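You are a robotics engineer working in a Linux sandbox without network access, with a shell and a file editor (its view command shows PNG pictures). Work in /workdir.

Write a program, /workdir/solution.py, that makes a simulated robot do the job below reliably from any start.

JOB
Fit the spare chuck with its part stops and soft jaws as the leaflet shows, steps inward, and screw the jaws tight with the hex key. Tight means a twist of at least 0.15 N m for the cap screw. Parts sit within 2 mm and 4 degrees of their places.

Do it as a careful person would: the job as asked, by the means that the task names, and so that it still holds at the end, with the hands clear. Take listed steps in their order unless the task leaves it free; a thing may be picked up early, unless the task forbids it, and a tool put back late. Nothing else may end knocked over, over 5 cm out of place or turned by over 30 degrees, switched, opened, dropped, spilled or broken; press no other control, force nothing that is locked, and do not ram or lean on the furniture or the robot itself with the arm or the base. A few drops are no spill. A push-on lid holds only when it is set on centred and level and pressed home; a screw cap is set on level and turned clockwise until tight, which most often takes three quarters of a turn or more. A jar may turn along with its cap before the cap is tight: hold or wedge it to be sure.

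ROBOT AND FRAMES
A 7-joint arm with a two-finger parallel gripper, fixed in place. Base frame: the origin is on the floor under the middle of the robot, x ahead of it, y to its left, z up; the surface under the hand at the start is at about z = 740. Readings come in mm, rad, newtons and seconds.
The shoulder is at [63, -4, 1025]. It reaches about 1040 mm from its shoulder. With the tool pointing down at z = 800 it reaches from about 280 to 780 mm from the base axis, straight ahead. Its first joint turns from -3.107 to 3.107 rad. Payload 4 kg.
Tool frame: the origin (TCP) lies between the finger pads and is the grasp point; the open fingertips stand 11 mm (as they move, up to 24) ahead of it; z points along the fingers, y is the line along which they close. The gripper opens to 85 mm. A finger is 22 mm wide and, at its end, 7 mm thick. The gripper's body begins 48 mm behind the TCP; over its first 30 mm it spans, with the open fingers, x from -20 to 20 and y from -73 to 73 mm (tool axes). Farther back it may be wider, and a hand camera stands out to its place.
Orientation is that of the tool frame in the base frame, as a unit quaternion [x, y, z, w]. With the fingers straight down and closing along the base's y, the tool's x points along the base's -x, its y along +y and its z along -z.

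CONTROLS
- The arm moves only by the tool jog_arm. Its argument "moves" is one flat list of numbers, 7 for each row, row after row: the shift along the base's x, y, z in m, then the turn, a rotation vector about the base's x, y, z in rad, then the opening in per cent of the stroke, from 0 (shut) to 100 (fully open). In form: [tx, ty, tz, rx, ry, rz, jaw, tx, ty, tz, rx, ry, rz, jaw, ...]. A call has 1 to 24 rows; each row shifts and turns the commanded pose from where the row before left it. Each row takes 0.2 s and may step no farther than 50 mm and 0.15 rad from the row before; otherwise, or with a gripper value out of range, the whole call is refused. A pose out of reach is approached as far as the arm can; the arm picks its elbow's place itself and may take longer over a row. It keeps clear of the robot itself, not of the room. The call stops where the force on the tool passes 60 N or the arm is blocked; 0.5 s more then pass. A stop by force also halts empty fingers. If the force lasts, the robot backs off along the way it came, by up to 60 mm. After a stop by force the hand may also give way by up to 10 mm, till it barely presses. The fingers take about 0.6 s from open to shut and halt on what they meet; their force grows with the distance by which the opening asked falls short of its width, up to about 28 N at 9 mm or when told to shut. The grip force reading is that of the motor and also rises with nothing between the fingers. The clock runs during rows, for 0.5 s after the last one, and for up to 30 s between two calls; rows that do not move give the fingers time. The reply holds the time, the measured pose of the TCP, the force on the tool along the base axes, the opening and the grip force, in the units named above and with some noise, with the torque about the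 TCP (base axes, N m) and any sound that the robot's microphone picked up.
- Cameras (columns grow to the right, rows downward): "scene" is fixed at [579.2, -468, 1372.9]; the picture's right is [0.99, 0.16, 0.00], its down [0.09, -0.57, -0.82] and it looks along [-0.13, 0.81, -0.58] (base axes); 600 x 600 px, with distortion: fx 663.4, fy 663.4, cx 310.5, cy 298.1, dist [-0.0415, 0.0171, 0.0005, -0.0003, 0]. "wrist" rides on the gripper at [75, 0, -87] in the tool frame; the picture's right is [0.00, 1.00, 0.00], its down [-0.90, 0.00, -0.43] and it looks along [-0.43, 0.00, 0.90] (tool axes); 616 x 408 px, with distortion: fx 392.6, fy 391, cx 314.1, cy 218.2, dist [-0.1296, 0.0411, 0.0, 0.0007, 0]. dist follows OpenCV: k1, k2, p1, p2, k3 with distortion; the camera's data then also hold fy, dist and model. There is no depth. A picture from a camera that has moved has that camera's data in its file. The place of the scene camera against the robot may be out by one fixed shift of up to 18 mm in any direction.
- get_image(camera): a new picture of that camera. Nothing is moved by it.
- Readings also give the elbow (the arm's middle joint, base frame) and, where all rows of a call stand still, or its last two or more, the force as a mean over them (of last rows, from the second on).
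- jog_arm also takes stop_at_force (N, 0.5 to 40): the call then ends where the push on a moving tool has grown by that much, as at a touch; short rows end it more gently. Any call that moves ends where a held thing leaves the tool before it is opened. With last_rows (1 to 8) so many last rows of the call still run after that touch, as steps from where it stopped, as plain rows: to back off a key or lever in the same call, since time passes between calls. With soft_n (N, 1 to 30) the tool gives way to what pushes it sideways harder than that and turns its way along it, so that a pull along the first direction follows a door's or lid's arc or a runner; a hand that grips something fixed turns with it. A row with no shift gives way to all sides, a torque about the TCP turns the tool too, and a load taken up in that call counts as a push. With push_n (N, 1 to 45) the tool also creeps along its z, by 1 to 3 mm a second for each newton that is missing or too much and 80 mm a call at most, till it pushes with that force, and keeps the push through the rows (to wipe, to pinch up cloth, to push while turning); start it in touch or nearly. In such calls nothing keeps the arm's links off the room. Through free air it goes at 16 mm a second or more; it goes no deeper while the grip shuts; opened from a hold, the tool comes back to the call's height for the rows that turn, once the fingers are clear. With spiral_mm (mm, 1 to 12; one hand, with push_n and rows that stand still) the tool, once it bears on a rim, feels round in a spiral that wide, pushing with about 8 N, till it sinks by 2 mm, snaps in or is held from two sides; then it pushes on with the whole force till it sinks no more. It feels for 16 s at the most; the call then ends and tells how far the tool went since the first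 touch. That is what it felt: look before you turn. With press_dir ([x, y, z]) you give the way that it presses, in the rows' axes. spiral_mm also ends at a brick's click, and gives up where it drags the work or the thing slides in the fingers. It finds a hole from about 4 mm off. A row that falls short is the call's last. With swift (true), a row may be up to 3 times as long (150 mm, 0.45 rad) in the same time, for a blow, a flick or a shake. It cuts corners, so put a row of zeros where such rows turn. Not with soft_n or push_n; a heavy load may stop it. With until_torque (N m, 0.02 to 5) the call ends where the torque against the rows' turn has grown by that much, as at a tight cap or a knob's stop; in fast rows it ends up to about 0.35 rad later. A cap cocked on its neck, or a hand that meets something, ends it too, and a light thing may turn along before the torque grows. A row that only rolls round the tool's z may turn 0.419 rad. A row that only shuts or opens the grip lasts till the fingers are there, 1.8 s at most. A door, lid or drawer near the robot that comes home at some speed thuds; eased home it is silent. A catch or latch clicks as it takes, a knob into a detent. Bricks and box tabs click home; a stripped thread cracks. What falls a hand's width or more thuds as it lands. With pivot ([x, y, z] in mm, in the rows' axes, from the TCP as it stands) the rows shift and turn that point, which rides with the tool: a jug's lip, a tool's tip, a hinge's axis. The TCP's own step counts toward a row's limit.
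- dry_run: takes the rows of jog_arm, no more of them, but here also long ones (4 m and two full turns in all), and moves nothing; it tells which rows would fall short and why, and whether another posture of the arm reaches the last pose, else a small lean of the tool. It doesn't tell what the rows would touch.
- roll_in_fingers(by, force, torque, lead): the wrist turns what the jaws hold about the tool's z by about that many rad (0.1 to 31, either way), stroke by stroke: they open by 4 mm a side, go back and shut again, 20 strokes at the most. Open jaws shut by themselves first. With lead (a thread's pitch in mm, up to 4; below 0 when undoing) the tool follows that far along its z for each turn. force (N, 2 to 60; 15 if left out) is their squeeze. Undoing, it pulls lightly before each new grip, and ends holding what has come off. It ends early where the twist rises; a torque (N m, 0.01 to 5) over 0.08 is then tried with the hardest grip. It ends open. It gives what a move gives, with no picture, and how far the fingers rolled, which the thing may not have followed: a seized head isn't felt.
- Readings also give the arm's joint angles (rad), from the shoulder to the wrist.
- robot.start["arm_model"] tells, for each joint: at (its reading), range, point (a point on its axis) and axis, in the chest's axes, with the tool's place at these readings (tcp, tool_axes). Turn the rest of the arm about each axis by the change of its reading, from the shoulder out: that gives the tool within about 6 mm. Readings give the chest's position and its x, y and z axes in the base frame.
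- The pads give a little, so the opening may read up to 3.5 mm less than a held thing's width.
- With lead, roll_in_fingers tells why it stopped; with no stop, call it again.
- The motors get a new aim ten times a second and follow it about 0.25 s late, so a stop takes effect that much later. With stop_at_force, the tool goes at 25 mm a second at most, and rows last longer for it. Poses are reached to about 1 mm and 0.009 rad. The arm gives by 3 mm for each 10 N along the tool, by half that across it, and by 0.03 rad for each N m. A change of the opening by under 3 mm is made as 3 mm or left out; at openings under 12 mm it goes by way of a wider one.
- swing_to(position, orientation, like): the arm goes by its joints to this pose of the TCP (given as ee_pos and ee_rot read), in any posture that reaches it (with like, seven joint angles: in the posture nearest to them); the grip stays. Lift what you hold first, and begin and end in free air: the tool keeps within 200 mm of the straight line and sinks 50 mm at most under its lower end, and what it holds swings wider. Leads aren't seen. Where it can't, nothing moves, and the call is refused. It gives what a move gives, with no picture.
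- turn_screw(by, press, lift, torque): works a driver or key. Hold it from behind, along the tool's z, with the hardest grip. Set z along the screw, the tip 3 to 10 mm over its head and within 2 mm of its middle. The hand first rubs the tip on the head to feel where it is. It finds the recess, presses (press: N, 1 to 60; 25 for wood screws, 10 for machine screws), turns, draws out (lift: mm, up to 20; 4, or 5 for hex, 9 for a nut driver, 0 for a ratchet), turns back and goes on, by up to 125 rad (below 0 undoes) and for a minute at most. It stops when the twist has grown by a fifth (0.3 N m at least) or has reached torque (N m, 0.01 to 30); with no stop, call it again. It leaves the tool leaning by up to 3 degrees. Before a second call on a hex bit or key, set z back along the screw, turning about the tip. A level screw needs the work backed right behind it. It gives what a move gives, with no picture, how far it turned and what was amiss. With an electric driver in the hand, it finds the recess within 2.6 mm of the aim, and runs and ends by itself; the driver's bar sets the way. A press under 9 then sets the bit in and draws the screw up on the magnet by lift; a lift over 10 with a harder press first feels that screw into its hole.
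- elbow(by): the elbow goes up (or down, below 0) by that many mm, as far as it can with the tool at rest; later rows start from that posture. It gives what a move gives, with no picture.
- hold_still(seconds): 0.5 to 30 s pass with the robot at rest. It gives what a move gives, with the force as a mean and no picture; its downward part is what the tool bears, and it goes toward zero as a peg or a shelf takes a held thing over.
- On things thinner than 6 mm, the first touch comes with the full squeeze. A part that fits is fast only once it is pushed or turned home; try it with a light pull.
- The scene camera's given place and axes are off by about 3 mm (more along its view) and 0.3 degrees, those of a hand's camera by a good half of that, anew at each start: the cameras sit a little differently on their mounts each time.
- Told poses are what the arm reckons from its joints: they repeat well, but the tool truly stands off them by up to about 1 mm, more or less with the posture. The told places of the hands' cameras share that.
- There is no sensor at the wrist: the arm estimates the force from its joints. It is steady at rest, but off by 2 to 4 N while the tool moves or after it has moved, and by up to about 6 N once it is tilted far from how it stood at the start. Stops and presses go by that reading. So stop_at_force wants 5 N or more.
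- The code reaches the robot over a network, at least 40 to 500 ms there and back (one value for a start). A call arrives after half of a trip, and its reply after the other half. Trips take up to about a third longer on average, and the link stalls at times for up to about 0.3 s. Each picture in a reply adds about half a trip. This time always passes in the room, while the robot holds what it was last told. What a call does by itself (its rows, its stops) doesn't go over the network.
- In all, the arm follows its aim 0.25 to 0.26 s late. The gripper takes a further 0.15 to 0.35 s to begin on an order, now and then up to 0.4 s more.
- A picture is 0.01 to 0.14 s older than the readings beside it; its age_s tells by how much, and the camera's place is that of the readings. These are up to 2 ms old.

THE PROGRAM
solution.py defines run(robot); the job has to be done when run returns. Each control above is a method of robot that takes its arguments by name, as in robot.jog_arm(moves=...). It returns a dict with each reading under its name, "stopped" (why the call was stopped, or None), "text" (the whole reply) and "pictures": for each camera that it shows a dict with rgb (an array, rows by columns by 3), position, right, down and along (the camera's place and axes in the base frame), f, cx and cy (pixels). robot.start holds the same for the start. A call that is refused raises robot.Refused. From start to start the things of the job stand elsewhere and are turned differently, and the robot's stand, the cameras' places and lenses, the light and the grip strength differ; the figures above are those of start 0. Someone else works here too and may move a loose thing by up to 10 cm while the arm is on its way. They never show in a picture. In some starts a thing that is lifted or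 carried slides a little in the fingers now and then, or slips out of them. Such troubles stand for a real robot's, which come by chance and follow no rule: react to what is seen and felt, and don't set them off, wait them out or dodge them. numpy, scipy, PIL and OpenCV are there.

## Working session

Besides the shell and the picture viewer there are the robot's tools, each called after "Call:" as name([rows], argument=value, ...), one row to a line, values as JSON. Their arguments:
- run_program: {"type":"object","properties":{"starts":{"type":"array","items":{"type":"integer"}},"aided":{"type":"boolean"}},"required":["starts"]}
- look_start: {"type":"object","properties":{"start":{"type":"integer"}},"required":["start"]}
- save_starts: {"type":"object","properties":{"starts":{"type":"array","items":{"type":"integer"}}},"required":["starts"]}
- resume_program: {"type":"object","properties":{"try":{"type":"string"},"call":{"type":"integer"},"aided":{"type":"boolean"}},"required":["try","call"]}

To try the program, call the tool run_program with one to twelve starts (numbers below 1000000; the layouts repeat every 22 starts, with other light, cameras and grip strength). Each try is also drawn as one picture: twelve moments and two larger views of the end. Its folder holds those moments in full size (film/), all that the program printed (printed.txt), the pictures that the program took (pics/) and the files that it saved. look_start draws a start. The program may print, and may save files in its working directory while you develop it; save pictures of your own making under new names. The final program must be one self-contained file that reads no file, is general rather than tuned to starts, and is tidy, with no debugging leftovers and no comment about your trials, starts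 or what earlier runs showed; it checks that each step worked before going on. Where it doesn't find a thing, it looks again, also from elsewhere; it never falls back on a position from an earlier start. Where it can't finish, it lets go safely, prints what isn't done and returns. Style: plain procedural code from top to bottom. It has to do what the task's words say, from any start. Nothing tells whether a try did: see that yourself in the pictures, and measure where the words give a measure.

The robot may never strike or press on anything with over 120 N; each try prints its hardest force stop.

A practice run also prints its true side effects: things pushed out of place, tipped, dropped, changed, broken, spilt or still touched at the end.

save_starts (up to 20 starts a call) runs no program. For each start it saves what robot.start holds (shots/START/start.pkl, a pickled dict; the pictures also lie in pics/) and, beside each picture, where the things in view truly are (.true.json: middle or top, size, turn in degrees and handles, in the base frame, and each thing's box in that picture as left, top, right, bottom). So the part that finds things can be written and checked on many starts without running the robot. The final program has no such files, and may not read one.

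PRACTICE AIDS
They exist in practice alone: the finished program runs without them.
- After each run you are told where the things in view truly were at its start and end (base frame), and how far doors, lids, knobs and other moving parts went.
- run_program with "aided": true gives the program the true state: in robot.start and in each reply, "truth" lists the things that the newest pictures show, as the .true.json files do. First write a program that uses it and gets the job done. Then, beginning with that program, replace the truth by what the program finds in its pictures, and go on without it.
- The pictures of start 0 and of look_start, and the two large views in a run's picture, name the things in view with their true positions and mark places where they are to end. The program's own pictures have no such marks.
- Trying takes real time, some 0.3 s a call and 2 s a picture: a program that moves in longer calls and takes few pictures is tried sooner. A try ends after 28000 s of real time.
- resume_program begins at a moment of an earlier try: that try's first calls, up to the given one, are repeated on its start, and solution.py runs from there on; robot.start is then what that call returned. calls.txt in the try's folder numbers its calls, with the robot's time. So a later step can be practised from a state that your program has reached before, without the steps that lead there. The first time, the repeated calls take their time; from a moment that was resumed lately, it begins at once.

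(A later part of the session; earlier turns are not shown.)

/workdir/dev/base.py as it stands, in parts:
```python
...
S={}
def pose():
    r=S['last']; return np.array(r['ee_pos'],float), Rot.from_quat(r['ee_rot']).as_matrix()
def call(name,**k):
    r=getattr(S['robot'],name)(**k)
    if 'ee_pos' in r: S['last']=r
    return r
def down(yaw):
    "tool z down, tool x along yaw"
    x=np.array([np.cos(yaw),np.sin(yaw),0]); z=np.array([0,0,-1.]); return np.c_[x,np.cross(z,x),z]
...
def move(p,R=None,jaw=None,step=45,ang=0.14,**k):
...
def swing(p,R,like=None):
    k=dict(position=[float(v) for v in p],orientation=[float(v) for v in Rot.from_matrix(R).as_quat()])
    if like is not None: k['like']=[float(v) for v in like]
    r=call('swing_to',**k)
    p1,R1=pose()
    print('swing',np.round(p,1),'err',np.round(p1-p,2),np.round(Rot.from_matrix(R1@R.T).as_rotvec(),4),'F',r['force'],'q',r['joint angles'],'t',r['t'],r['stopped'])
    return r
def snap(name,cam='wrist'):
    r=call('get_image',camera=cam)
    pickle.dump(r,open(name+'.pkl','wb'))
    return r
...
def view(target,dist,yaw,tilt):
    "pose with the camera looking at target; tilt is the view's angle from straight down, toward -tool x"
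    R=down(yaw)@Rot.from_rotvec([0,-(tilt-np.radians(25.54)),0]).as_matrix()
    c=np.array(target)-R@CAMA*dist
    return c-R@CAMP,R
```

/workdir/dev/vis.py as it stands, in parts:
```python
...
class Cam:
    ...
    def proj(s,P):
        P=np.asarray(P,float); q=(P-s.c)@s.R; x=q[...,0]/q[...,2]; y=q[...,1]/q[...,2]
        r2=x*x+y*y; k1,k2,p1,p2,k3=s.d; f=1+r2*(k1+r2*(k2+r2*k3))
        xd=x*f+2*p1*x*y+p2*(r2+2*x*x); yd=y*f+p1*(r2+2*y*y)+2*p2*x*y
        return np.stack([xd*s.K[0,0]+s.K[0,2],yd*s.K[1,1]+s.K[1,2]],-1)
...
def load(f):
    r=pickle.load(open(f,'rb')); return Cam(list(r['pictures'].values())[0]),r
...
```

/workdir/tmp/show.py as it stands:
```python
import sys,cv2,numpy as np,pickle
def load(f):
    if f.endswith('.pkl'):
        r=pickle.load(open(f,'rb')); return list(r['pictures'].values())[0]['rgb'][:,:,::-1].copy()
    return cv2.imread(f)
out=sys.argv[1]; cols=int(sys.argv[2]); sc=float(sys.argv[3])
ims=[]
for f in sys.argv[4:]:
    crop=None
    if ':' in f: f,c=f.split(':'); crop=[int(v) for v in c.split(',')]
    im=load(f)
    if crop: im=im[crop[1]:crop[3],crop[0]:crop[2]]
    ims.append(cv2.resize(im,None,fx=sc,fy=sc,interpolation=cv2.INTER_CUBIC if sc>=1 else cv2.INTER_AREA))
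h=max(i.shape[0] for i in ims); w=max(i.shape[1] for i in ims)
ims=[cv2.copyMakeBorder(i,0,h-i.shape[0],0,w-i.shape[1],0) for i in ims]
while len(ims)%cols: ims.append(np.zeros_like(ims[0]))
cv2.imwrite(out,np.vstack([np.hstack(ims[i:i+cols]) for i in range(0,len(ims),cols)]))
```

View /workdir/tmp/b.png

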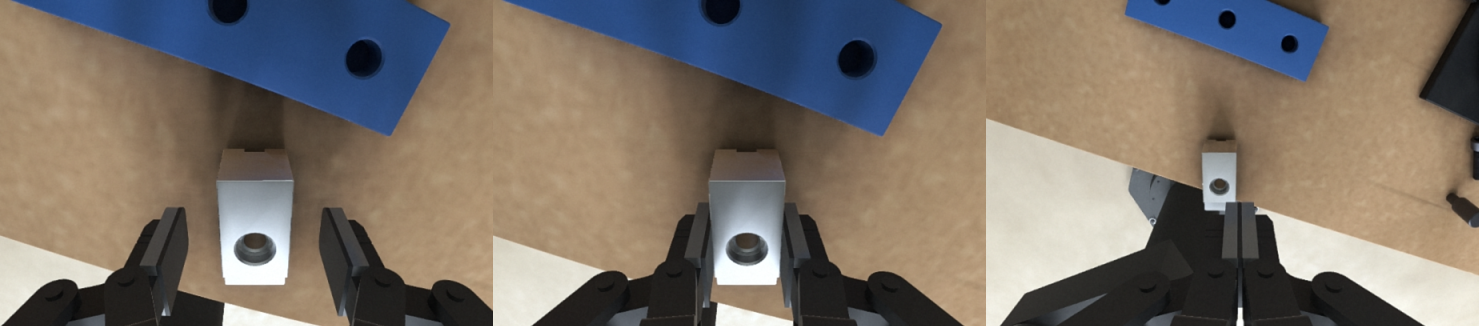

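View /workdir/tmp/a.png

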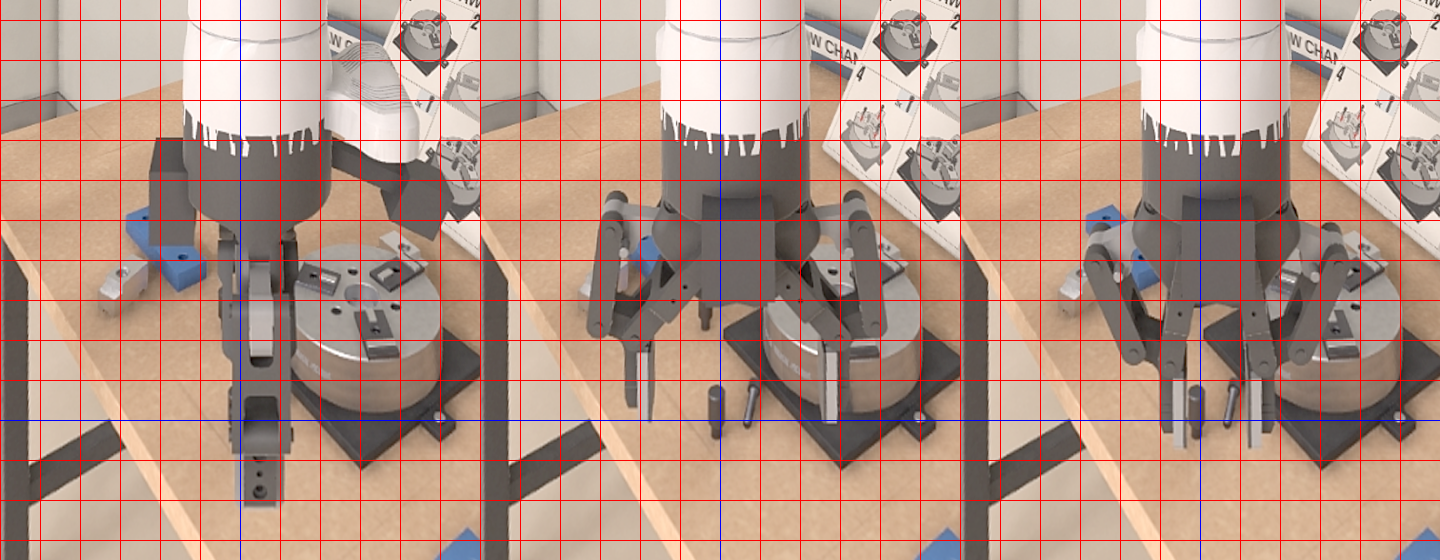

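```bash
cd /workdir; cat >> dev/base.py <<'E'
STD=('t','ee_pos','ee_rot','force','torque','gripper_width','grip_force','joint angles','elbow','chest position','chest axes',"joints allow a turn about the tool's z of",'mean force')
def rep(tag,r):
    print(tag,r['ee_pos'],r['ee_rot'],'F',r['force'],'T',r['torque'],'w',r['gripper_width'],r['grip_force'],'t',r['t'],'|',r['stopped'],'|',{k:v for k,v in r.items() if k not in STD+('text','truth','pictures','stopped')})
def grip(w):
    S['jaw']=w/85*100
    r=call('jog_arm',moves=[0,0,0,0,0,0,S['jaw']]); rep('grip',r); return r
def tr(name,near,rad=30):
    for cam in ('scene','wrist'):
        r=call('get_image',camera=cam)
        for t in r['truth']:
            if t['name']==name and np.hypot(*(np.array(t['centre'])-near)[:2])<rad: print('   TRUE',t); return t
def lean(yaw,t): return down(np.radians(yaw))@Rot.from_rotvec([0,np.radians(t),0]).as_matrix()
E
cat dev/base.py > solution.py; cat >> solution.py <<'E'
def run(robot):
    S['robot']=robot; S['last']=robot.start; S['jaw']=100
    swing([420,450,950],down(0),like=[0.9,0.6,0,1.4,0,1.1,-0.9])
    C=np.array([573.5,290.7,800]); a0=np.radians(45.0)
    for k,near in enumerate(([418,507,755],)):
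      while True:
        t=tr('soft jaw',near,80); near=t['centre']; x,y,_=near
        grip(55)
        move([x,y,900],down(np.radians(t['yaw']))); move([x,y,775]); grip(0); snap('j2')
        r=move([x,y,900])
        if r['gripper_width']>20: break
      a=a0+k*2*np.pi/3
      h=C+52.5*np.array([np.cos(a),np.sin(a),0])
      move(h+[0,0,100],down(a)); move(h+[0,0,52]); snap('j4')
      r=move(h+[0,0,35],step=3,stop_at_force=8); rep('ins',r); snap('j5'); tr('soft jaw',h)
      grip(45); move(h+[0,0,110]); tr('soft jaw',h); snap('j6')
    b=np.radians(34.2); u=np.array([np.cos(b),np.sin(b),0]); head=np.array([571.3,41.7,746.5])-17.5*u
    R=down(b)@Rot.from_rotvec([0,np.radians(45),0]).as_matrix()
    corner=np.array([-11,0,24.]); p=np.array([head[0],head[1],741.5])-R@corner
    grip(35)
    move(p+[0,0,150],R); move(p+[0,0,50]);  move(p,step=10); grip(0); snap('w2')
    p1,R1=pose(); tipT=R1.T@(head+39*u+[0,0,-3]-p1); axT=R1.T@(np.array([u[0],u[1],-0.075])); axT/=np.linalg.norm(axT); print('tipT',tipT,axT)
    move(p+[0,0,170])
    beta=np.arctan2(axT[0],axT[2])
    R=down(np.radians(27+110))@Rot.from_rotvec([0,-beta,0]).as_matrix()
    top=h+[0,0,35]
    move(top+[0,0,60]-R@tipT,R); snap('w4'); move(top+[0,0,5]-R@tipT); snap('w5'); tr('cap screw',h)
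    r=move(top+[0,0,-34]-R@tipT,step=3,stop_at_force=6); rep('ins',r); snap('w6'); tr('cap screw',h)
    grip(30); p1,R1=pose(); move(p1-R1[:,2]*60); tr('cap screw',h); snap('w7')
    # key block
    grip(85); move([620,200,950],lean(57,30))
    K=np.array([782,270,780.]); e=np.array([np.cos(np.radians(57)),np.sin(np.radians(57)),0])
    R=lean(57,30); p=K-20*e
    move(p-R[:,2]*110); snap('k0'); move(p-R[:,2]*60); snap('k1'); r=move(p,step=10,stop_at_force=10); rep('blk',r); grip(0); snap('k2')
    d=np.array([-35,-75,0])
    move(p+[0,0,5]); rep('hold',call('hold_still',seconds=1)); move(p+d+[0,0,5],step=15); r=move(p+d+[0,0,-3],step=2,stop_at_force=8); grip(85); move(p+d-R[:,2]*110)
    t=tr('hex key',K+d,60); x,y,_=t['centre']
    grip(45); move([x-40,y,920],down(np.radians(t['yaw']))); move([x,y,880]); snap('k3'); move([x,y,840]); snap('k4'); grip(0); snap('k5')
    move([x,y,895],step=10); snap('k6'); move([x-60,y,960]); snap('k7'); tr('hex key',[x-60,y,0])
    move([h[0],h[1],970],down(np.radians(30))); snap('k8')
    move([h[0],h[1],848+6+94]); snap('k9'); snap('k9s','scene')
    for i in range(3):
        r=call('turn_screw',by=125,press=10,lift=5,torque=0.6); rep('turn',r); print(r['text']); tr('cap screw',h); tr('hex key',h); snap(f't{i}')
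        p1,R1=pose(); tip=p1+R1[:,2]*94; yaw=np.arctan2(R1[1,0],R1[0,0]); move(tip+[0,0,94],down(yaw))
E
```

```text
(no output)
```

Call:
run_program(starts=[0], aided=true)

```text
start 0: the program ran to its end; ended at 296 s after 88 calls; force stops 0; side effects: ck key block was pushed out of place; ck key is still touched; picture: runs/006_start0/film.png
truly, at the start (base frame, mm): part stop middle [428.0, 301.0, 760.0], turned -2.0 degrees; soft jaw middle [418.0, 507.0, 755.0], turned -5.0 degrees; part stop middle [461.0, 181.0, 760.0], turned 134.0 degrees; soft jaw middle [305.0, 325.0, 755.0], turned 65.0 degrees; part stop middle [488.0, 407.0, 760.0], turned 87.0 degrees; soft jaw middle [622.0, 421.0, 755.0], turned 132.0 degrees; cap screw middle [572.0, 44.0, 745.0], turned -33.0 degrees; cap screw middle [720.0, 164.0, 745.0], turned 86.0 degrees; cap screw middle [489.0, 213.0, 745.0], turned -165.0 degrees; stop block middle [332.0, 403.0, 751.0], turned -45.0 degrees; hex key middle [782.0, 270.0, 793.0], turned -33.0 degrees; key block middle [782.0, 270.0, 763.0], turned -33.0 degrees
truly, at the end (base frame, mm): part stop middle [428.0, 301.0, 760.0], turned -2.0 degrees; soft jaw middle [465.0, 469.0, 755.0], turned 17.0 degrees; part stop middle [461.0, 181.0, 760.0], turned 134.0 degrees; soft jaw middle [305.0, 325.0, 755.0], turned 65.0 degrees; part stop middle [488.0, 407.0, 760.0], turned 87.0 degrees; soft jaw middle [622.0, 421.0, 755.0], turned 132.0 degrees; cap screw middle [609.0, 327.0, 819.0], turned -116.0 degrees; cap screw middle [716.0, 156.0, 745.0], turned 87.0 degrees; cap screw middle [489.0, 213.0, 745.0], turned -165.0 degrees; hex key middle [609.0, 327.0, 893.0], turned -125.0 degrees;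 key block middle [748.0, 197.0, 766.0], turned -33.0 degrees; leaflet middle [747.0, 568.0, 873.0], turned -53.0 degrees; screw block middle [686.0, 50.0, 753.0], turned -45.0 degrees; stop block middle [332.0, 403.0, 751.0], turned -45.0 degrees
sition: [0.2, 0.0, 1024.8]
chest axes: [[1.0, 0.0, 0.0], [0.0, 1.0, 0.0], [0.0, 0.0, 1.0]]
turned: 4.555
   TRUE {'name': 'cap screw', 'centre': [609.0, 327.0, 825.0], 'size': [13.0, 13.0, 43.0], 'yaw': 100.0, 'tilt': 0, 'foot_top_z': [803.0, 846.0]}
   TRUE {'name': 'hex key', 'centre': [608.0, 327.0, 894.0], 'size': [70.0, 16.0, 95.0], 'yaw': -110.0, 'tilt': 1, 'foot_top_z': [846.0, 942.0]}
move [608.6 327.2 937.7] err [0.34 0.46 0.49] [-0.0016 -0.0011  0.01  ] F [1.3, -0.8, 1.0] w 15.6 q [0.515, 0.895, -0.061, 0.805, 0.051, 1.442, -2.478] t 167.9
turn [607.2, 325.7, 938.5] [-0.489, 0.872, 0.004, 0.005] F [0.3, -0.4, -0.9] T [0.1, 0.09, 0.0] w 15.6 27.4 t 224.4 | None | {'turned': 13.875}
t: 224.4
ee_pos: [607.2, 325.7, 938.5]
ee_rot: [-0.489, 0.872, 0.004, 0.005]
force: [0.3, -0.4, -0.9]
torque: [0.1, 0.09, 0.0]
gripper_width: 15.6
grip_force: 27.4
joint angles: [0.531, 0.874, -0.002, 0.845, -0.005, 1.412, -2.651]
elbow: [340.9, 158.9, 1295.0]
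chest position: [0.2, 0.0, 1024.8]
chest axes: [[1.0, 0.0, 0.0], [0.0, 1.0, 0.0], [0.0, 0.0, 1.0]]
turned: 13.875
   TRUE {'name': 'cap screw', 'centre': [609.0, 327.0, 822.0], 'size': [13.0, 13.0, 43.0], 'yaw': -46.0, 'tilt': 0, 'foot_top_z': [800.0, 843.0]}
   TRUE {'name': 'hex key', 'centre': [607.0, 327.0, 895.0], 'size': [70.0, 16.0, 95.0], 'yaw': -121.0, 'tilt': 1, 'foot_top_z': [847.0, 943.0]}
move [607.7 326.8 938.5] err [ 0.45  0.48 -0.51] [-0.001   0.0017 -0.001 ] F [0.7, -0.8, -0.3] w 15.6 q [0.536, 0.892, 0.002, 0.812, -0.003, 1.44, -2.655] t 226.5
turn [608.8, 325.5, 935.5] [-0.464, 0.886, 0.006, 0.005] F [1.3, -0.5, -1.1] T [0.07, 0.22, 0.0] w 15.6 28.0 t 293.5 | None | {'turned': 11.083}
t: 293.5
ee_pos: [608.8, 325.5, 935.5]
ee_rot: [-0.464, 0.886, 0.006, 0.005]
force: [1.3, -0.5, -1.1]
torque: [0.07, 0.22, 0.0]
gripper_width: 15.6
grip_force: 28.0
joint angles: [0.511, 0.883, -0.045, 0.84, 0.024, 1.41, -2.719]
elbow: [346.3, 153.9, 1291.8]
chest position: [0.2, 0.0, 1024.8]
chest axes: [[1.0, 0.0, 0.0], [0.0, 1.0, 0.0], [0.0, 0.0, 1.0]]
turned: 11.083
   TRUE {'name': 'cap screw', 'centre': [609.0, 327.0, 819.0], 'size': [13.0, 13.0, 43.0], 'yaw': -116.0, 'tilt': 0, 'foot_top_z': [797.0, 840.0]}
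   TRUE {'name': 'hex key', 'centre': [609.0, 327.0, 893.0], 'size': [70.0, 16.0, 95.0], 'yaw': -125.0, 'tilt': 1, 'foot_top_z': [845.0, 940.0]}
move [609.1 326.9 935.5] err [ 0.09 -0.04  0.49] [-0.0009  0.0018  0.    ] F [0.4, -0.3, 0.2] w 15.6 q [0.52, 0.897, -0.038, 0.808, 0.03, 1.438, -2.724] t 295.6
```

```bash
cd /workdir; d=runs/006_start0; grep -E 'STOP|TRUE|^ins|^grip|^blk|^hold|^turn ' $d/printed.txt | cut -c1-170 | head -44; python3 tmp/show.py tmp/b.png 3 0.8 $d/j2.pkl $d/j4.pkl $d/k0.pkl $d/k2.pkl $d/k3.pkl $d/k5.pkl $d/k7.pkl $d/k9.pkl $d/t2.pkl
```

```text
   TRUE {'name': 'soft jaw', 'centre': [418.0, 507.0, 755.0], 'size': [56.0, 26.0, 30.0], 'yaw': -5.0, 'tilt': 0, 'foot_top_z': [740.0, 770.0]}
grip [420.0, 449.8, 950.0] [1.0, 0.0, -0.002, 0.0] F [1.2, -0.9, 0.3] T [0.04, 0.11, -0.03] w 55.2 0.1 t 11.9 | None | {}
grip [418.2, 506.5, 774.7] [0.999, -0.044, 0.001, 0.0] F [-0.1, -1.6, 0.4] T [-0.07, -0.18, -0.04] w 25.9 27.6 t 16.6 | None | {}
STOPPED stopped in row 5: the held thing left the tool; the commanded pose is now the measured one
ins [611.2, 327.5, 835.7] [0.979, 0.203, 0.002, -0.001] F [1.8, -1.6, 1.4] T [0.13, 0.21, 0.13] w 0.0 22.7 t 23.6 | None | {}
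grip [611.2, 327.5, 836.1] [0.979, 0.203, 0.002, -0.001] F [1.8, -1.5, 1.4] T [0.11, 0.2, 0.12] w 44.9 0.1 t 26.3 | None | {}
grip [609.5, 328.0, 909.2] [0.979, 0.203, 0.002, -0.001] F [0.3, -1.2, 0.6] T [0.16, 0.07, 0.07] w 34.8 0.1 t 29.9 | None | {}
grip [549.2, 26.8, 766.1] [0.883, 0.273, 0.364, -0.113] F [2.1, -1.2, 1.6] T [0.18, 0.48, -0.03] w 12.7 27.8 t 37.4 | None | {}
   TRUE {'name': 'cap screw', 'centre': [610.0, 327.0, 859.0], 'size': [13.0, 13.0, 43.0], 'yaw': 121.0, 'tilt': 2, 'foot_top_z': [837.0, 880.0]}
STOPPED stopped in row 13: the force on the tool changed by as much as was asked; the commanded pose now lies on the row's line, as far along as the tool got
ins [595.0, 340.5, 857.3] [0.344, 0.872, -0.127, 0.324] F [-0.1, -0.7, 2.2] T [0.38, 0.55, -0.22] w 11.5 27.8 t 49.1 | stopped in row 13: the force on the tool changed by
   TRUE {'name': 'cap screw', 'centre': [609.0, 327.0, 826.0], 'size': [13.0, 13.0, 43.0], 'yaw': 107.0, 'tilt': 0, 'foot_top_z': [804.0, 847.0]}
grip [596.5, 340.7, 857.3] [0.344, 0.872, -0.127, 0.324] F [1.2, 0.7, 1.6] T [0.28, 0.41, -0.16] w 29.5 0.1 t 51.2 | None | {}
   TRUE {'name': 'cap screw', 'centre': [609.0, 327.0, 826.0], 'size': [13.0, 13.0, 43.0], 'yaw': 107.0, 'tilt': 0, 'foot_top_z': [804.0, 847.0]}
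grip [567.5, 367.6, 902.5] [0.344, 0.872, -0.127, 0.324] F [-0.2, -0.7, 1.8] T [0.29, 0.19, -0.03] w 85.2 0.1 t 54.8 | None | {}
blk [771.0, 253.2, 779.6] [0.849, 0.461, 0.227, -0.123] F [0.8, -0.9, 1.9] T [0.1, 0.12, -0.09] w 85.2 0.0 t 65.1 | None | {}
grip [771.2, 252.8, 780.4] [0.85, 0.46, 0.227, -0.122] F [1.6, -1.9, 1.6] T [0.06, 0.21, -0.11] w 72.0 27.7 t 67.0 | None | {}
hold [771.2, 254.1, 783.4] [0.85, 0.46, 0.226, -0.121] F [0.4, -1.4, -3.4] T [0.22, 0.16, 0.03] w 72.0 27.9 t 70.0 | None | {}
STOPPED stopped in row 4: the force on the tool changed by as much as was asked; the commanded pose now lies on the row's line, as far along as the tool got
grip [736.2, 178.6, 786.1] [0.85, 0.46, 0.227, -0.124] F [0.7, -0.9, -0.4] T [0.11, 0.17, -0.11] w 85.2 0.0 t 75.0 | None | {}
   TRUE {'name': 'hex key', 'centre': [749.0, 198.0, 796.0], 'size': [70.0, 16.0, 95.0], 'yaw': -35.0, 'tilt': 7, 'foot_top_z': [747.0, 845.0]}
grip [705.7, 131.9, 875.1] [0.848, 0.463, 0.229, -0.123] F [1.3, -1.8, -0.3] T [0.36, 0.16, 0.06] w 45.1 0.1 t 78.3 | None | {}
grip [748.5, 197.7, 839.8] [0.953, -0.302, 0.0, 0.002] F [-0.7, -1.8, 2.1] T [-0.16, 0.03, 0.1] w 16.1 27.7 t 87.8 | None | {}
   TRUE {'name': 'hex key', 'centre': [691.0, 197.0, 917.0], 'size': [70.0, 16.0, 95.0], 'yaw': -35.0, 'tilt': 1, 'foot_top_z': [868.0, 965.0]}
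turn [608.0, 326.4, 937.7] [-0.57, 0.822, 0.002, 0.005] F [3.0, -1.2, 0.2] T [0.18, 0.4, 0.06] w 15.6 28.4 t 165.8 | None | {'turned': 4.555}
gripper_width: 15.6
grip_force: 28.4
   TRUE {'name': 'cap screw', 'centre': [609.0, 327.0, 825.0], 'size': [13.0, 13.0, 43.0], 'yaw': 100.0, 'tilt': 0, 'foot_top_z': [803.0, 846.0]}
   TRUE {'name': 'hex key', 'centre': [608.0, 327.0, 894.0], 'size': [70.0, 16.0, 95.0], 'yaw': -110.0, 'tilt': 1, 'foot_top_z': [846.0, 942.0]}
turn [607.2, 325.7, 938.5] [-0.489, 0.872, 0.004, 0.005] F [0.3, -0.4, -0.9] T [0.1, 0.09, 0.0] w 15.6 27.4 t 224.4 | None | {'turned': 13.875}
gripper_width: 15.6
grip_force: 27.4
   TRUE {'name': 'cap screw', 'centre': [609.0, 327.0, 822.0], 'size': [13.0, 13.0, 43.0], 'yaw': -46.0, 'tilt': 0, 'foot_top_z': [800.0, 843.0]}
   TRUE {'name': 'hex key', 'centre': [607.0, 327.0, 895.0], 'size': [70.0, 16.0, 95.0], 'yaw': -121.0, 'tilt': 1, 'foot_top_z': [847.0, 943.0]}
turn [608.8, 325.5, 935.5] [-0.464, 0.886, 0.006, 0.005] F [1.3, -0.5, -1.1] T [0.07, 0.22, 0.0] w 15.6 28.0 t 293.5 | None | {'turned': 11.083}
gripper_width: 15.6
grip_force: 28.0
   TRUE {'name': 'cap screw', 'centre': [609.0, 327.0, 819.0], 'size': [13.0, 13.0, 43.0], 'yaw': -116.0, 'tilt': 0, 'foot_top_z': [797.0, 840.0]}
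   TRUE {'name': 'hex key', 'centre': [609.0, 327.0, 893.0], 'size': [70.0, 16.0, 95.0], 'yaw': -125.0, 'tilt': 1, 'foot_top_z': [845.0, 940.0]}
```

View /workdir/tmp/b.png

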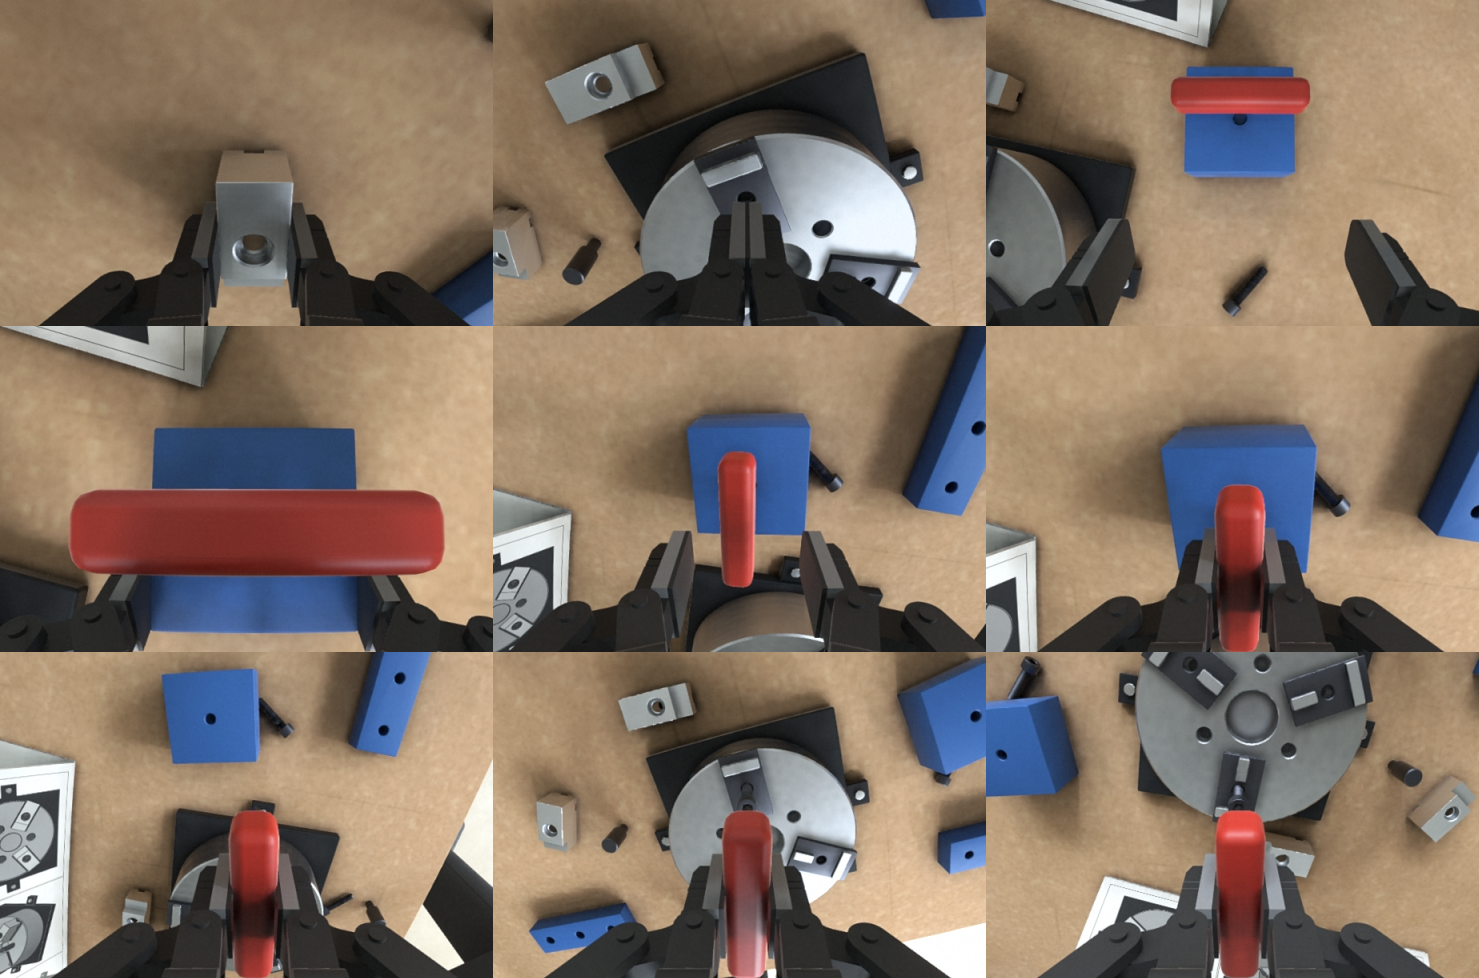

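```bash
cd /workdir; cat > tmp/t1.py <<'E'
import sys; sys.path.insert(0,'dev')
from vis import *
import json,time
def plan(c,z,x0,y0,n,res):
    X,Y=np.meshgrid(x0+np.arange(n)*res,y0+np.arange(n)*res)
    P=np.dstack([X,Y,np.full_like(X,z)]); q=(P-c.c)@c.R
    ok=(q[...,2]>1)&(np.hypot(q[...,0],q[...,1])<1.3*q[...,2])
    uv=c.proj(P).astype(np.float32); uv[~ok]=-10
    g=np.log(c.rgb.astype(np.float32).mean(2)+8)
    h,w=g.shape
    ok&=(uv[...,0]>0)&(uv[...,1]>0)&(uv[...,0]<w-1)&(uv[...,1]<h-1)
    return cv2.remap(g,uv[...,0],uv[...,1],cv2.INTER_LINEAR,borderMode=cv2.BORDER_REPLICATE),ok
def find(c):
    res=2.5
    g,ok=plan(c,802.,-500.,-1000.,800,res)
    g[~ok]=g[ok].mean()
    X,Y=np.meshgrid(np.arange(-31,32)*res,np.arange(-31,32)*res); r=np.hypot(X,Y)
    mask=((r<74)&(r>20)).astype(np.float32)
    n=mask.sum(); m=cv2.filter2D(g,-1,mask/n); v=cv2.filter2D(g*g,-1,mask/n)-m*m
    best=(-1,)
    for a in np.radians(np.arange(0,120,8)):
        T=np.ones_like(X)
        for k in range(3):
            b=a+k*2*np.pi/3; u=X*np.cos(b)+Y*np.sin(b); w=-X*np.sin(b)+Y*np.cos(b)
            T[(u>26)&(abs(w)<14.5)]=0
            T[((u>27)&(u<44)&(abs(w)<4))|((u>66)&(abs(w)<14))]=0.6
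            T[np.hypot(u+35.3,w)<5]=0
        T=(T-(T*mask).sum()/n)*mask; T/=np.sqrt((T*T).sum()*n)
        s=cv2.filter2D(g,-1,T.astype(np.float32))/np.sqrt(np.maximum(v,0)+0.01); s[~ok]=0
        j,i=np.unravel_index(s.argmax(),s.shape)
        if s[j,i]>best[0]: best=(s[j,i],-500+i*res,-1000+j*res,np.degrees(a),s)
    s=best[4].copy(); cv2.circle(s,(int((best[1]+500)/res),int((best[2]+1000)/res)),40,0,-1)
    return np.round(best[:4],2),round(float(s.max()),2)
for s in range(28):
    d=pickle.load(open(f'shots/{s}/start.pkl','rb')); t=time.time()
    w=Cam(d['pictures']['wrist']); R=Rot.from_quat(d['ee_rot']).as_matrix()
    a,b=find(Cam(d['pictures']['scene'])),find(w)
    print(s,a,b,round(np.hypot(a[0][1]-60,a[0][2])),np.round(R.T@(w.c-d['ee_pos']),1),np.round((R.T@w.R)[:,2],4))
E
python3 tmp/t1.py
```

```text
0 (array([  0.62, 580.  , 322.5 ,  40.  ]), 0.41) (array([  0.7, 572.5, 290. ,  48. ]), 0.41) 612 [ 75.6  -0.2 -86.8] [-4.311e-01  5.000e-04  9.023e-01]
1 (array([6.400e-01, 7.325e+02, 6.750e+01, 4.800e+01]), 0.5) (array([6.300e-01, 7.175e+02, 7.750e+01, 4.800e+01]), 0.39) 676 [ 75.4  -0.1 -86.8] [-4.313e-01  2.000e-04  9.022e-01]
2 (array([   0.61,  437.5 , -430.  ,   72.  ]), 0.42) (array([   0.71,  432.5 , -432.5 ,   72.  ]), 0.32) 572 [ 75.   -0.  -86.9] [-4.323e-01 -2.000e-04  9.017e-01]
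3 (array([  0.61, 380.  , 430.  ,  48.  ]), 0.49) (array([  0.65, 362.5 , 435.  ,  48.  ]), 0.43) 536 [ 75.2  -0.3 -87. ] [-0.4303  0.0025  0.9027]
4 (array([  0.71, 507.5 , 307.5 ,  48.  ]), 0.39) (array([  0.66, 502.5 , 287.5 ,  48.  ]), 0.36) 543 [ 74.9  -0.1 -87.1] [-0.4307 -0.001   0.9025]
5 (array([  0.67, 615.  , 185.  ,   0.  ]), 0.48) (array([4.600e-01, 4.900e+02, 1.825e+02, 6.400e+01]), 0.4) 585 [ 75.4   0.  -86.6] [-4.318e-01 -7.000e-04  9.020e-01]
6 (array([ 6.00e-01,  6.65e+02, -1.00e+01,  0.00e+00]), 0.44) (array([ 5.000e-01,  7.825e+02, -6.250e+02,  7.200e+01]), 0.34) 605 [ 74.9   0.1 -86.9] [-4.305e-01  1.000e-04  9.026e-01]
7 (array([6.100e-01, 6.300e+02, 1.425e+02, 0.000e+00]), 0.47) (array([4.400e-01, 6.100e+02, 1.525e+02, 0.000e+00]), 0.37) 588 [ 74.9  -0.1 -87.1] [-0.4304  0.      0.9026]
8 (array([  0.64, 422.5 , 362.5 ,  48.  ]), 0.34) (array([  0.43, 280.  , 352.5 ,  72.  ]), 0.35) 513 [ 75.    0.1 -87. ] [-0.4297  0.0014  0.903 ]
9 (array([  0.65, 462.5 , 165.  ,   0.  ]), 0.43) (array([  0.43, 380.  ,  90.  ,   8.  ]), 0.36) 435 [ 74.6  -0.1 -86.9] [-0.4296 -0.001   0.903 ]
10 (array([  0.68, 380.  , 492.5 ,  48.  ]), 0.42) (array([ 4.800e-01,  6.100e+02, -1.325e+02,  2.400e+01]), 0.33) 587 [ 75.2   0.4 -86.9] [-4.305e-01 -8.000e-04  9.026e-01]
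11 (array([  0.75, 665.  , 200.  ,   0.  ]), 0.47) (array([5.600e-01, 6.550e+02, 1.975e+02, 0.000e+00]), 0.41) 637 [ 75.1   0.  -86.9] [-4.302e-01  1.000e-04  9.027e-01]
12 (array([   0.61,  555.  , -312.5 ,   72.  ]), 0.44) (array([   0.7,  540. , -327.5,   72. ]), 0.39) 585 [ 75.1  -0.5 -86.8] [-4.320e-01 -5.000e-04  9.019e-01]
13 (array([6.400e-01, 6.650e+02, 1.475e+02, 0.000e+00]), 0.46) (array([  0.7, 660. , 150. ,   0. ]), 0.49) 623 [ 74.9  -0.4 -86.9] [-4.305e-01 -6.000e-04  9.026e-01]
14 (array([ 6.20e-01,  6.55e+02, -7.50e+00,  0.00e+00]), 0.47) (array([ 4.90e-01,  5.30e+02, -2.25e+01,  5.60e+01]), 0.38) 595 [ 74.9   0.1 -86.8] [-4.318e-01  7.000e-04  9.020e-01]
15 (array([  0.68, 300.  , 612.5 ,  88.  ]), 0.44) (array([5.200e-01, 2.975e+02, 6.100e+02, 8.800e+01]), 0.37) 658 [ 75.3  -0.1 -87.2] [-4.309e-01 -7.000e-04  9.024e-01]
16 (array([6.00e-01, 6.65e+02, 2.50e+00, 0.00e+00]), 0.53) (array([ 5.000e-01,  6.575e+02, -5.000e+00,  0.000e+00]), 0.44) 605 [ 75.    0.1 -87. ] [-4.291e-01 -8.000e-04  9.033e-01]
17 (array([  0.54, 430.  , 445.  ,  48.  ]), 0.37) (array([  0.52, 435.  , 430.  ,  48.  ]), 0.38) 579 [ 75.5  -0.2 -87.1] [-4.307e-01 -1.000e-04  9.025e-01]
18 (array([5.700e-01, 6.625e+02, 1.575e+02, 0.000e+00]), 0.4) (array([  0.41, 270.  , 110.  ,   0.  ]), 0.39) 623 [ 74.6   0.2 -87.1] [-0.4303  0.0016  0.9027]
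19 (array([  0.72, 677.5 , 100.  ,   0.  ]), 0.54) (array([  0.71, 657.5 ,  97.5 ,   0.  ]), 0.39) 626 [ 75.2   0.1 -87. ] [-0.428  -0.0015  0.9038]
20 (array([6.400e-01, 6.625e+02, 1.350e+02, 0.000e+00]), 0.49) (array([4.600e-01, 5.175e+02, 1.975e+02, 5.600e+01]), 0.35) 617 [ 74.8  -0.2 -87.2] [-0.4305  0.001   0.9026]
21 (array([6.30e-01, 6.60e+02, 4.25e+01, 0.00e+00]), 0.46) (array([4.30e-01, 5.35e+02, 3.25e+01, 5.60e+01]), 0.34) 602 [ 75.1  -0.2 -87.1] [-0.4305  0.0014  0.9026]
22 (array([  0.62, 570.  , 305.  ,  48.  ]), 0.4) (array([5.500e-01, 5.700e+02, 2.925e+02, 4.800e+01]), 0.41) 594 [ 74.8  -0.1 -87. ] [-4.302e-01 -9.000e-04  9.027e-01]
23 (array([6.7e-01, 7.1e+02, 7.5e+01, 4.8e+01]), 0.38) (array([3.900e-01, 5.225e+02, 3.525e+02, 3.200e+01]), 0.33) 654 [ 74.8   0.1 -86.8] [-0.4306  0.0024  0.9025]
24 (array([   0.58,  447.5 , -440.  ,   72.  ]), 0.46) (array([ 4.4e-01,  4.9e+02, -2.0e+01,  6.4e+01]), 0.37) 586 [ 75.    0.3 -86.8] [-4.315e-01  5.000e-04  9.021e-01]
25 (array([  0.56, 382.5 , 432.5 ,  48.  ]), 0.49) (array([  0.7, 362.5, 432.5,  48. ]), 0.39) 540 [ 75.4   0.1 -86.8] [-4.292e-01 -5.000e-04  9.032e-01]
26 (array([  0.62, 512.5 , 292.5 ,  48.  ]), 0.43) (array([  0.68, 500.  , 292.5 ,  48.  ]), 0.39) 539 [ 75.2  -0.1 -86.8] [-0.4312  0.0016  0.9023]
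27 (array([  0.69, 602.5 , 192.5 ,   0.  ]), 0.48) (array([  0.62, 610.  , 202.5 ,   0.  ]), 0.4) 576 [ 74.4  -0.  -87. ] [-0.4295  0.0029  0.9031]/workdir/tmp/t1.py:8: RuntimeWarning: overflow encountered in cast
  uv=c.proj(P).astype(np.float32); uv[~ok]=-10
```

```bash
cd /workdir; mkdir -p data; grep -h '^swing' runs/006_start0/printed.txt; cat > dev/kin0.py <<'E'
def rz(a): c,s=np.cos(a),np.sin(a); return np.array([[c,-s,0],[s,c,0],[0,0,1.]])
def ry(a): c,s=np.cos(a),np.sin(a); return np.array([[c,0,s],[0,1.,0],[-s,0,c]])
SH=np.array([60.,0,1025]); L1,L2,L3=420.9,314.4,309.5
def wrap(a): return (a+np.pi)%(2*np.pi)-np.pi
def postures(p,R,reach=728):
    w=p-R[:,2]*L3-SH; d=np.linalg.norm(w)
    if not 262<d<reach: return []
    q4=np.arccos((d*d-L1*L1-L2*L2)/(2*L1*L2)); n=w/d
    up=np.array([0,0,1.])-n*n[2]; up/=np.linalg.norm(up); side=np.cross(up,n)
    ca=(L1*L1+d*d-L2*L2)/(2*L1*d); out=[]
    for sw in (0,0.3,-0.3,0.6,-0.6):
        u=n*ca+np.sqrt(1-ca*ca)*(up*np.cos(sw)+side*np.sin(sw))
        q1=np.arctan2(u[1],u[0]); q2=np.arccos(u[2])
        if abs(wrap(q1-np.arctan2(n[1],n[0])))>np.pi/2: q1=wrap(q1+np.pi); q2=-q2
        A=rz(q1)@ry(q2); f=A.T@(w-u*L1); q3=-np.arctan2(f[1],f[0])
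        M=(A@rz(-q3)@ry(q4)).T@R@rz(np.pi)
        q6=np.arccos(np.clip(M[2,2],-1,1)); q5=-np.arctan2(M[1,2],M[0,2]); q7=-np.arctan2(M[2,1],-M[2,0])
        if abs(q5)>np.pi/2: q5,q6,q7=wrap(q5+np.pi),-q6,wrap(q7+np.pi)
        if abs(q6)<1.95 and abs(q7)<2.85: out.append((abs(sw)+3*max(0,0.35-abs(q6))+2*max(0,abs(q7)-2.5),np.array([q1,q2,q3,q4,q5,q6,q7])))
    return sorted(out,key=lambda t:t[0])
def go(p,R):
    c=postures(np.array(p,float),R)
    if not c: print('no posture',p); return False
    print('like',np.round(c[0][1],3))
    try: swing(p,R,c[0][1])
    except S['robot'].Refused as e: print('REFUSED',e); return False
    return True
E
python3 - <<'E'
src=open('/workdir/tmp/t1.py').read()
a=src.index('def plan'); b=src.index('for s in range(28)')
vis=open('/workdir/dev/vis.py').read()
open('/workdir/solution.py','w').write(open('/workdir/dev/base.py').read()+vis+open('/workdir/dev/kin0.py').read()+src[a:b]+'''
def look(name,target,dist,yaw,tilt):
    target=np.array(target,float); inward=-(target-SH)*[1,1,0]; inward/=np.linalg.norm(inward)
    for k in range(12):
        p,R=view(target+inward*15*k,dist,yaw,np.radians(tilt))
        if postures(p,R): break
    if go(p,R):
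        r=call('get_image',camera='wrist'); r['arm']={k:v for k,v in S['last'].items() if k not in ('pictures','truth')}
        pickle.dump(r,open(name+'.pkl','wb'))
        for t in r['truth']: S['things'][(t['name'],round(t['centre'][0]/20),round(t['centre'][1]/20))]=t
def run(robot):
    S['robot']=robot; S['last']=robot.start; S['jaw']=100; S['things']={}
    pickle.dump(robot.start,open('start.pkl','wb'))
    (sc,x,y,a),_=find(Cam(robot.start['pictures']['scene']))
    C=np.array([x,y,800.]); az=np.arctan2(y,x-60)
    back=min([np.radians(b) for b in range(-90,91,45)],key=lambda b:abs(wrap(3*(b-np.radians(a))))+0.1*abs(b-az))
    print('chuck',C,np.degrees(back))
    look('c0',C,260,az,0)
    for i,(dy,tilt,d) in enumerate([(-2.0,25.5,220),(0,25.5,220),(2.0,25.5,220),(1.0,0,200)]):
        look(f'c{i+1}',C,d,az+dy,tilt)
    eb=np.array([np.cos(back),np.sin(back),0]); el=np.array([-eb[1],eb[0],0])
    for i,l in enumerate((-300,-130,40,210,380)):
        look(f's{i}',C+[0,0,-60]+el*l-eb*30,350,back,0)
    things=[t for t in S['things'].values() if t['name'] in ('part stop','soft jaw','cap screw','hex key')]
    for i,t in enumerate(things):
        c=np.array(t['centre']); b=np.arctan2(c[1],c[0]-60)
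        look(f'p{i}',c,230,b+(i%3-1)*0.5,(0,20)[i%2])
''')
E
```

```text
swing [420 450 950] err [-0.1 -0.1  0.4] [0.    0.004 0.   ] F [1.3, -0.9, 0.4] q [1.018, 0.712, 0.255, 1.14, -0.175, 1.311, -0.778] t 10.2 None
```

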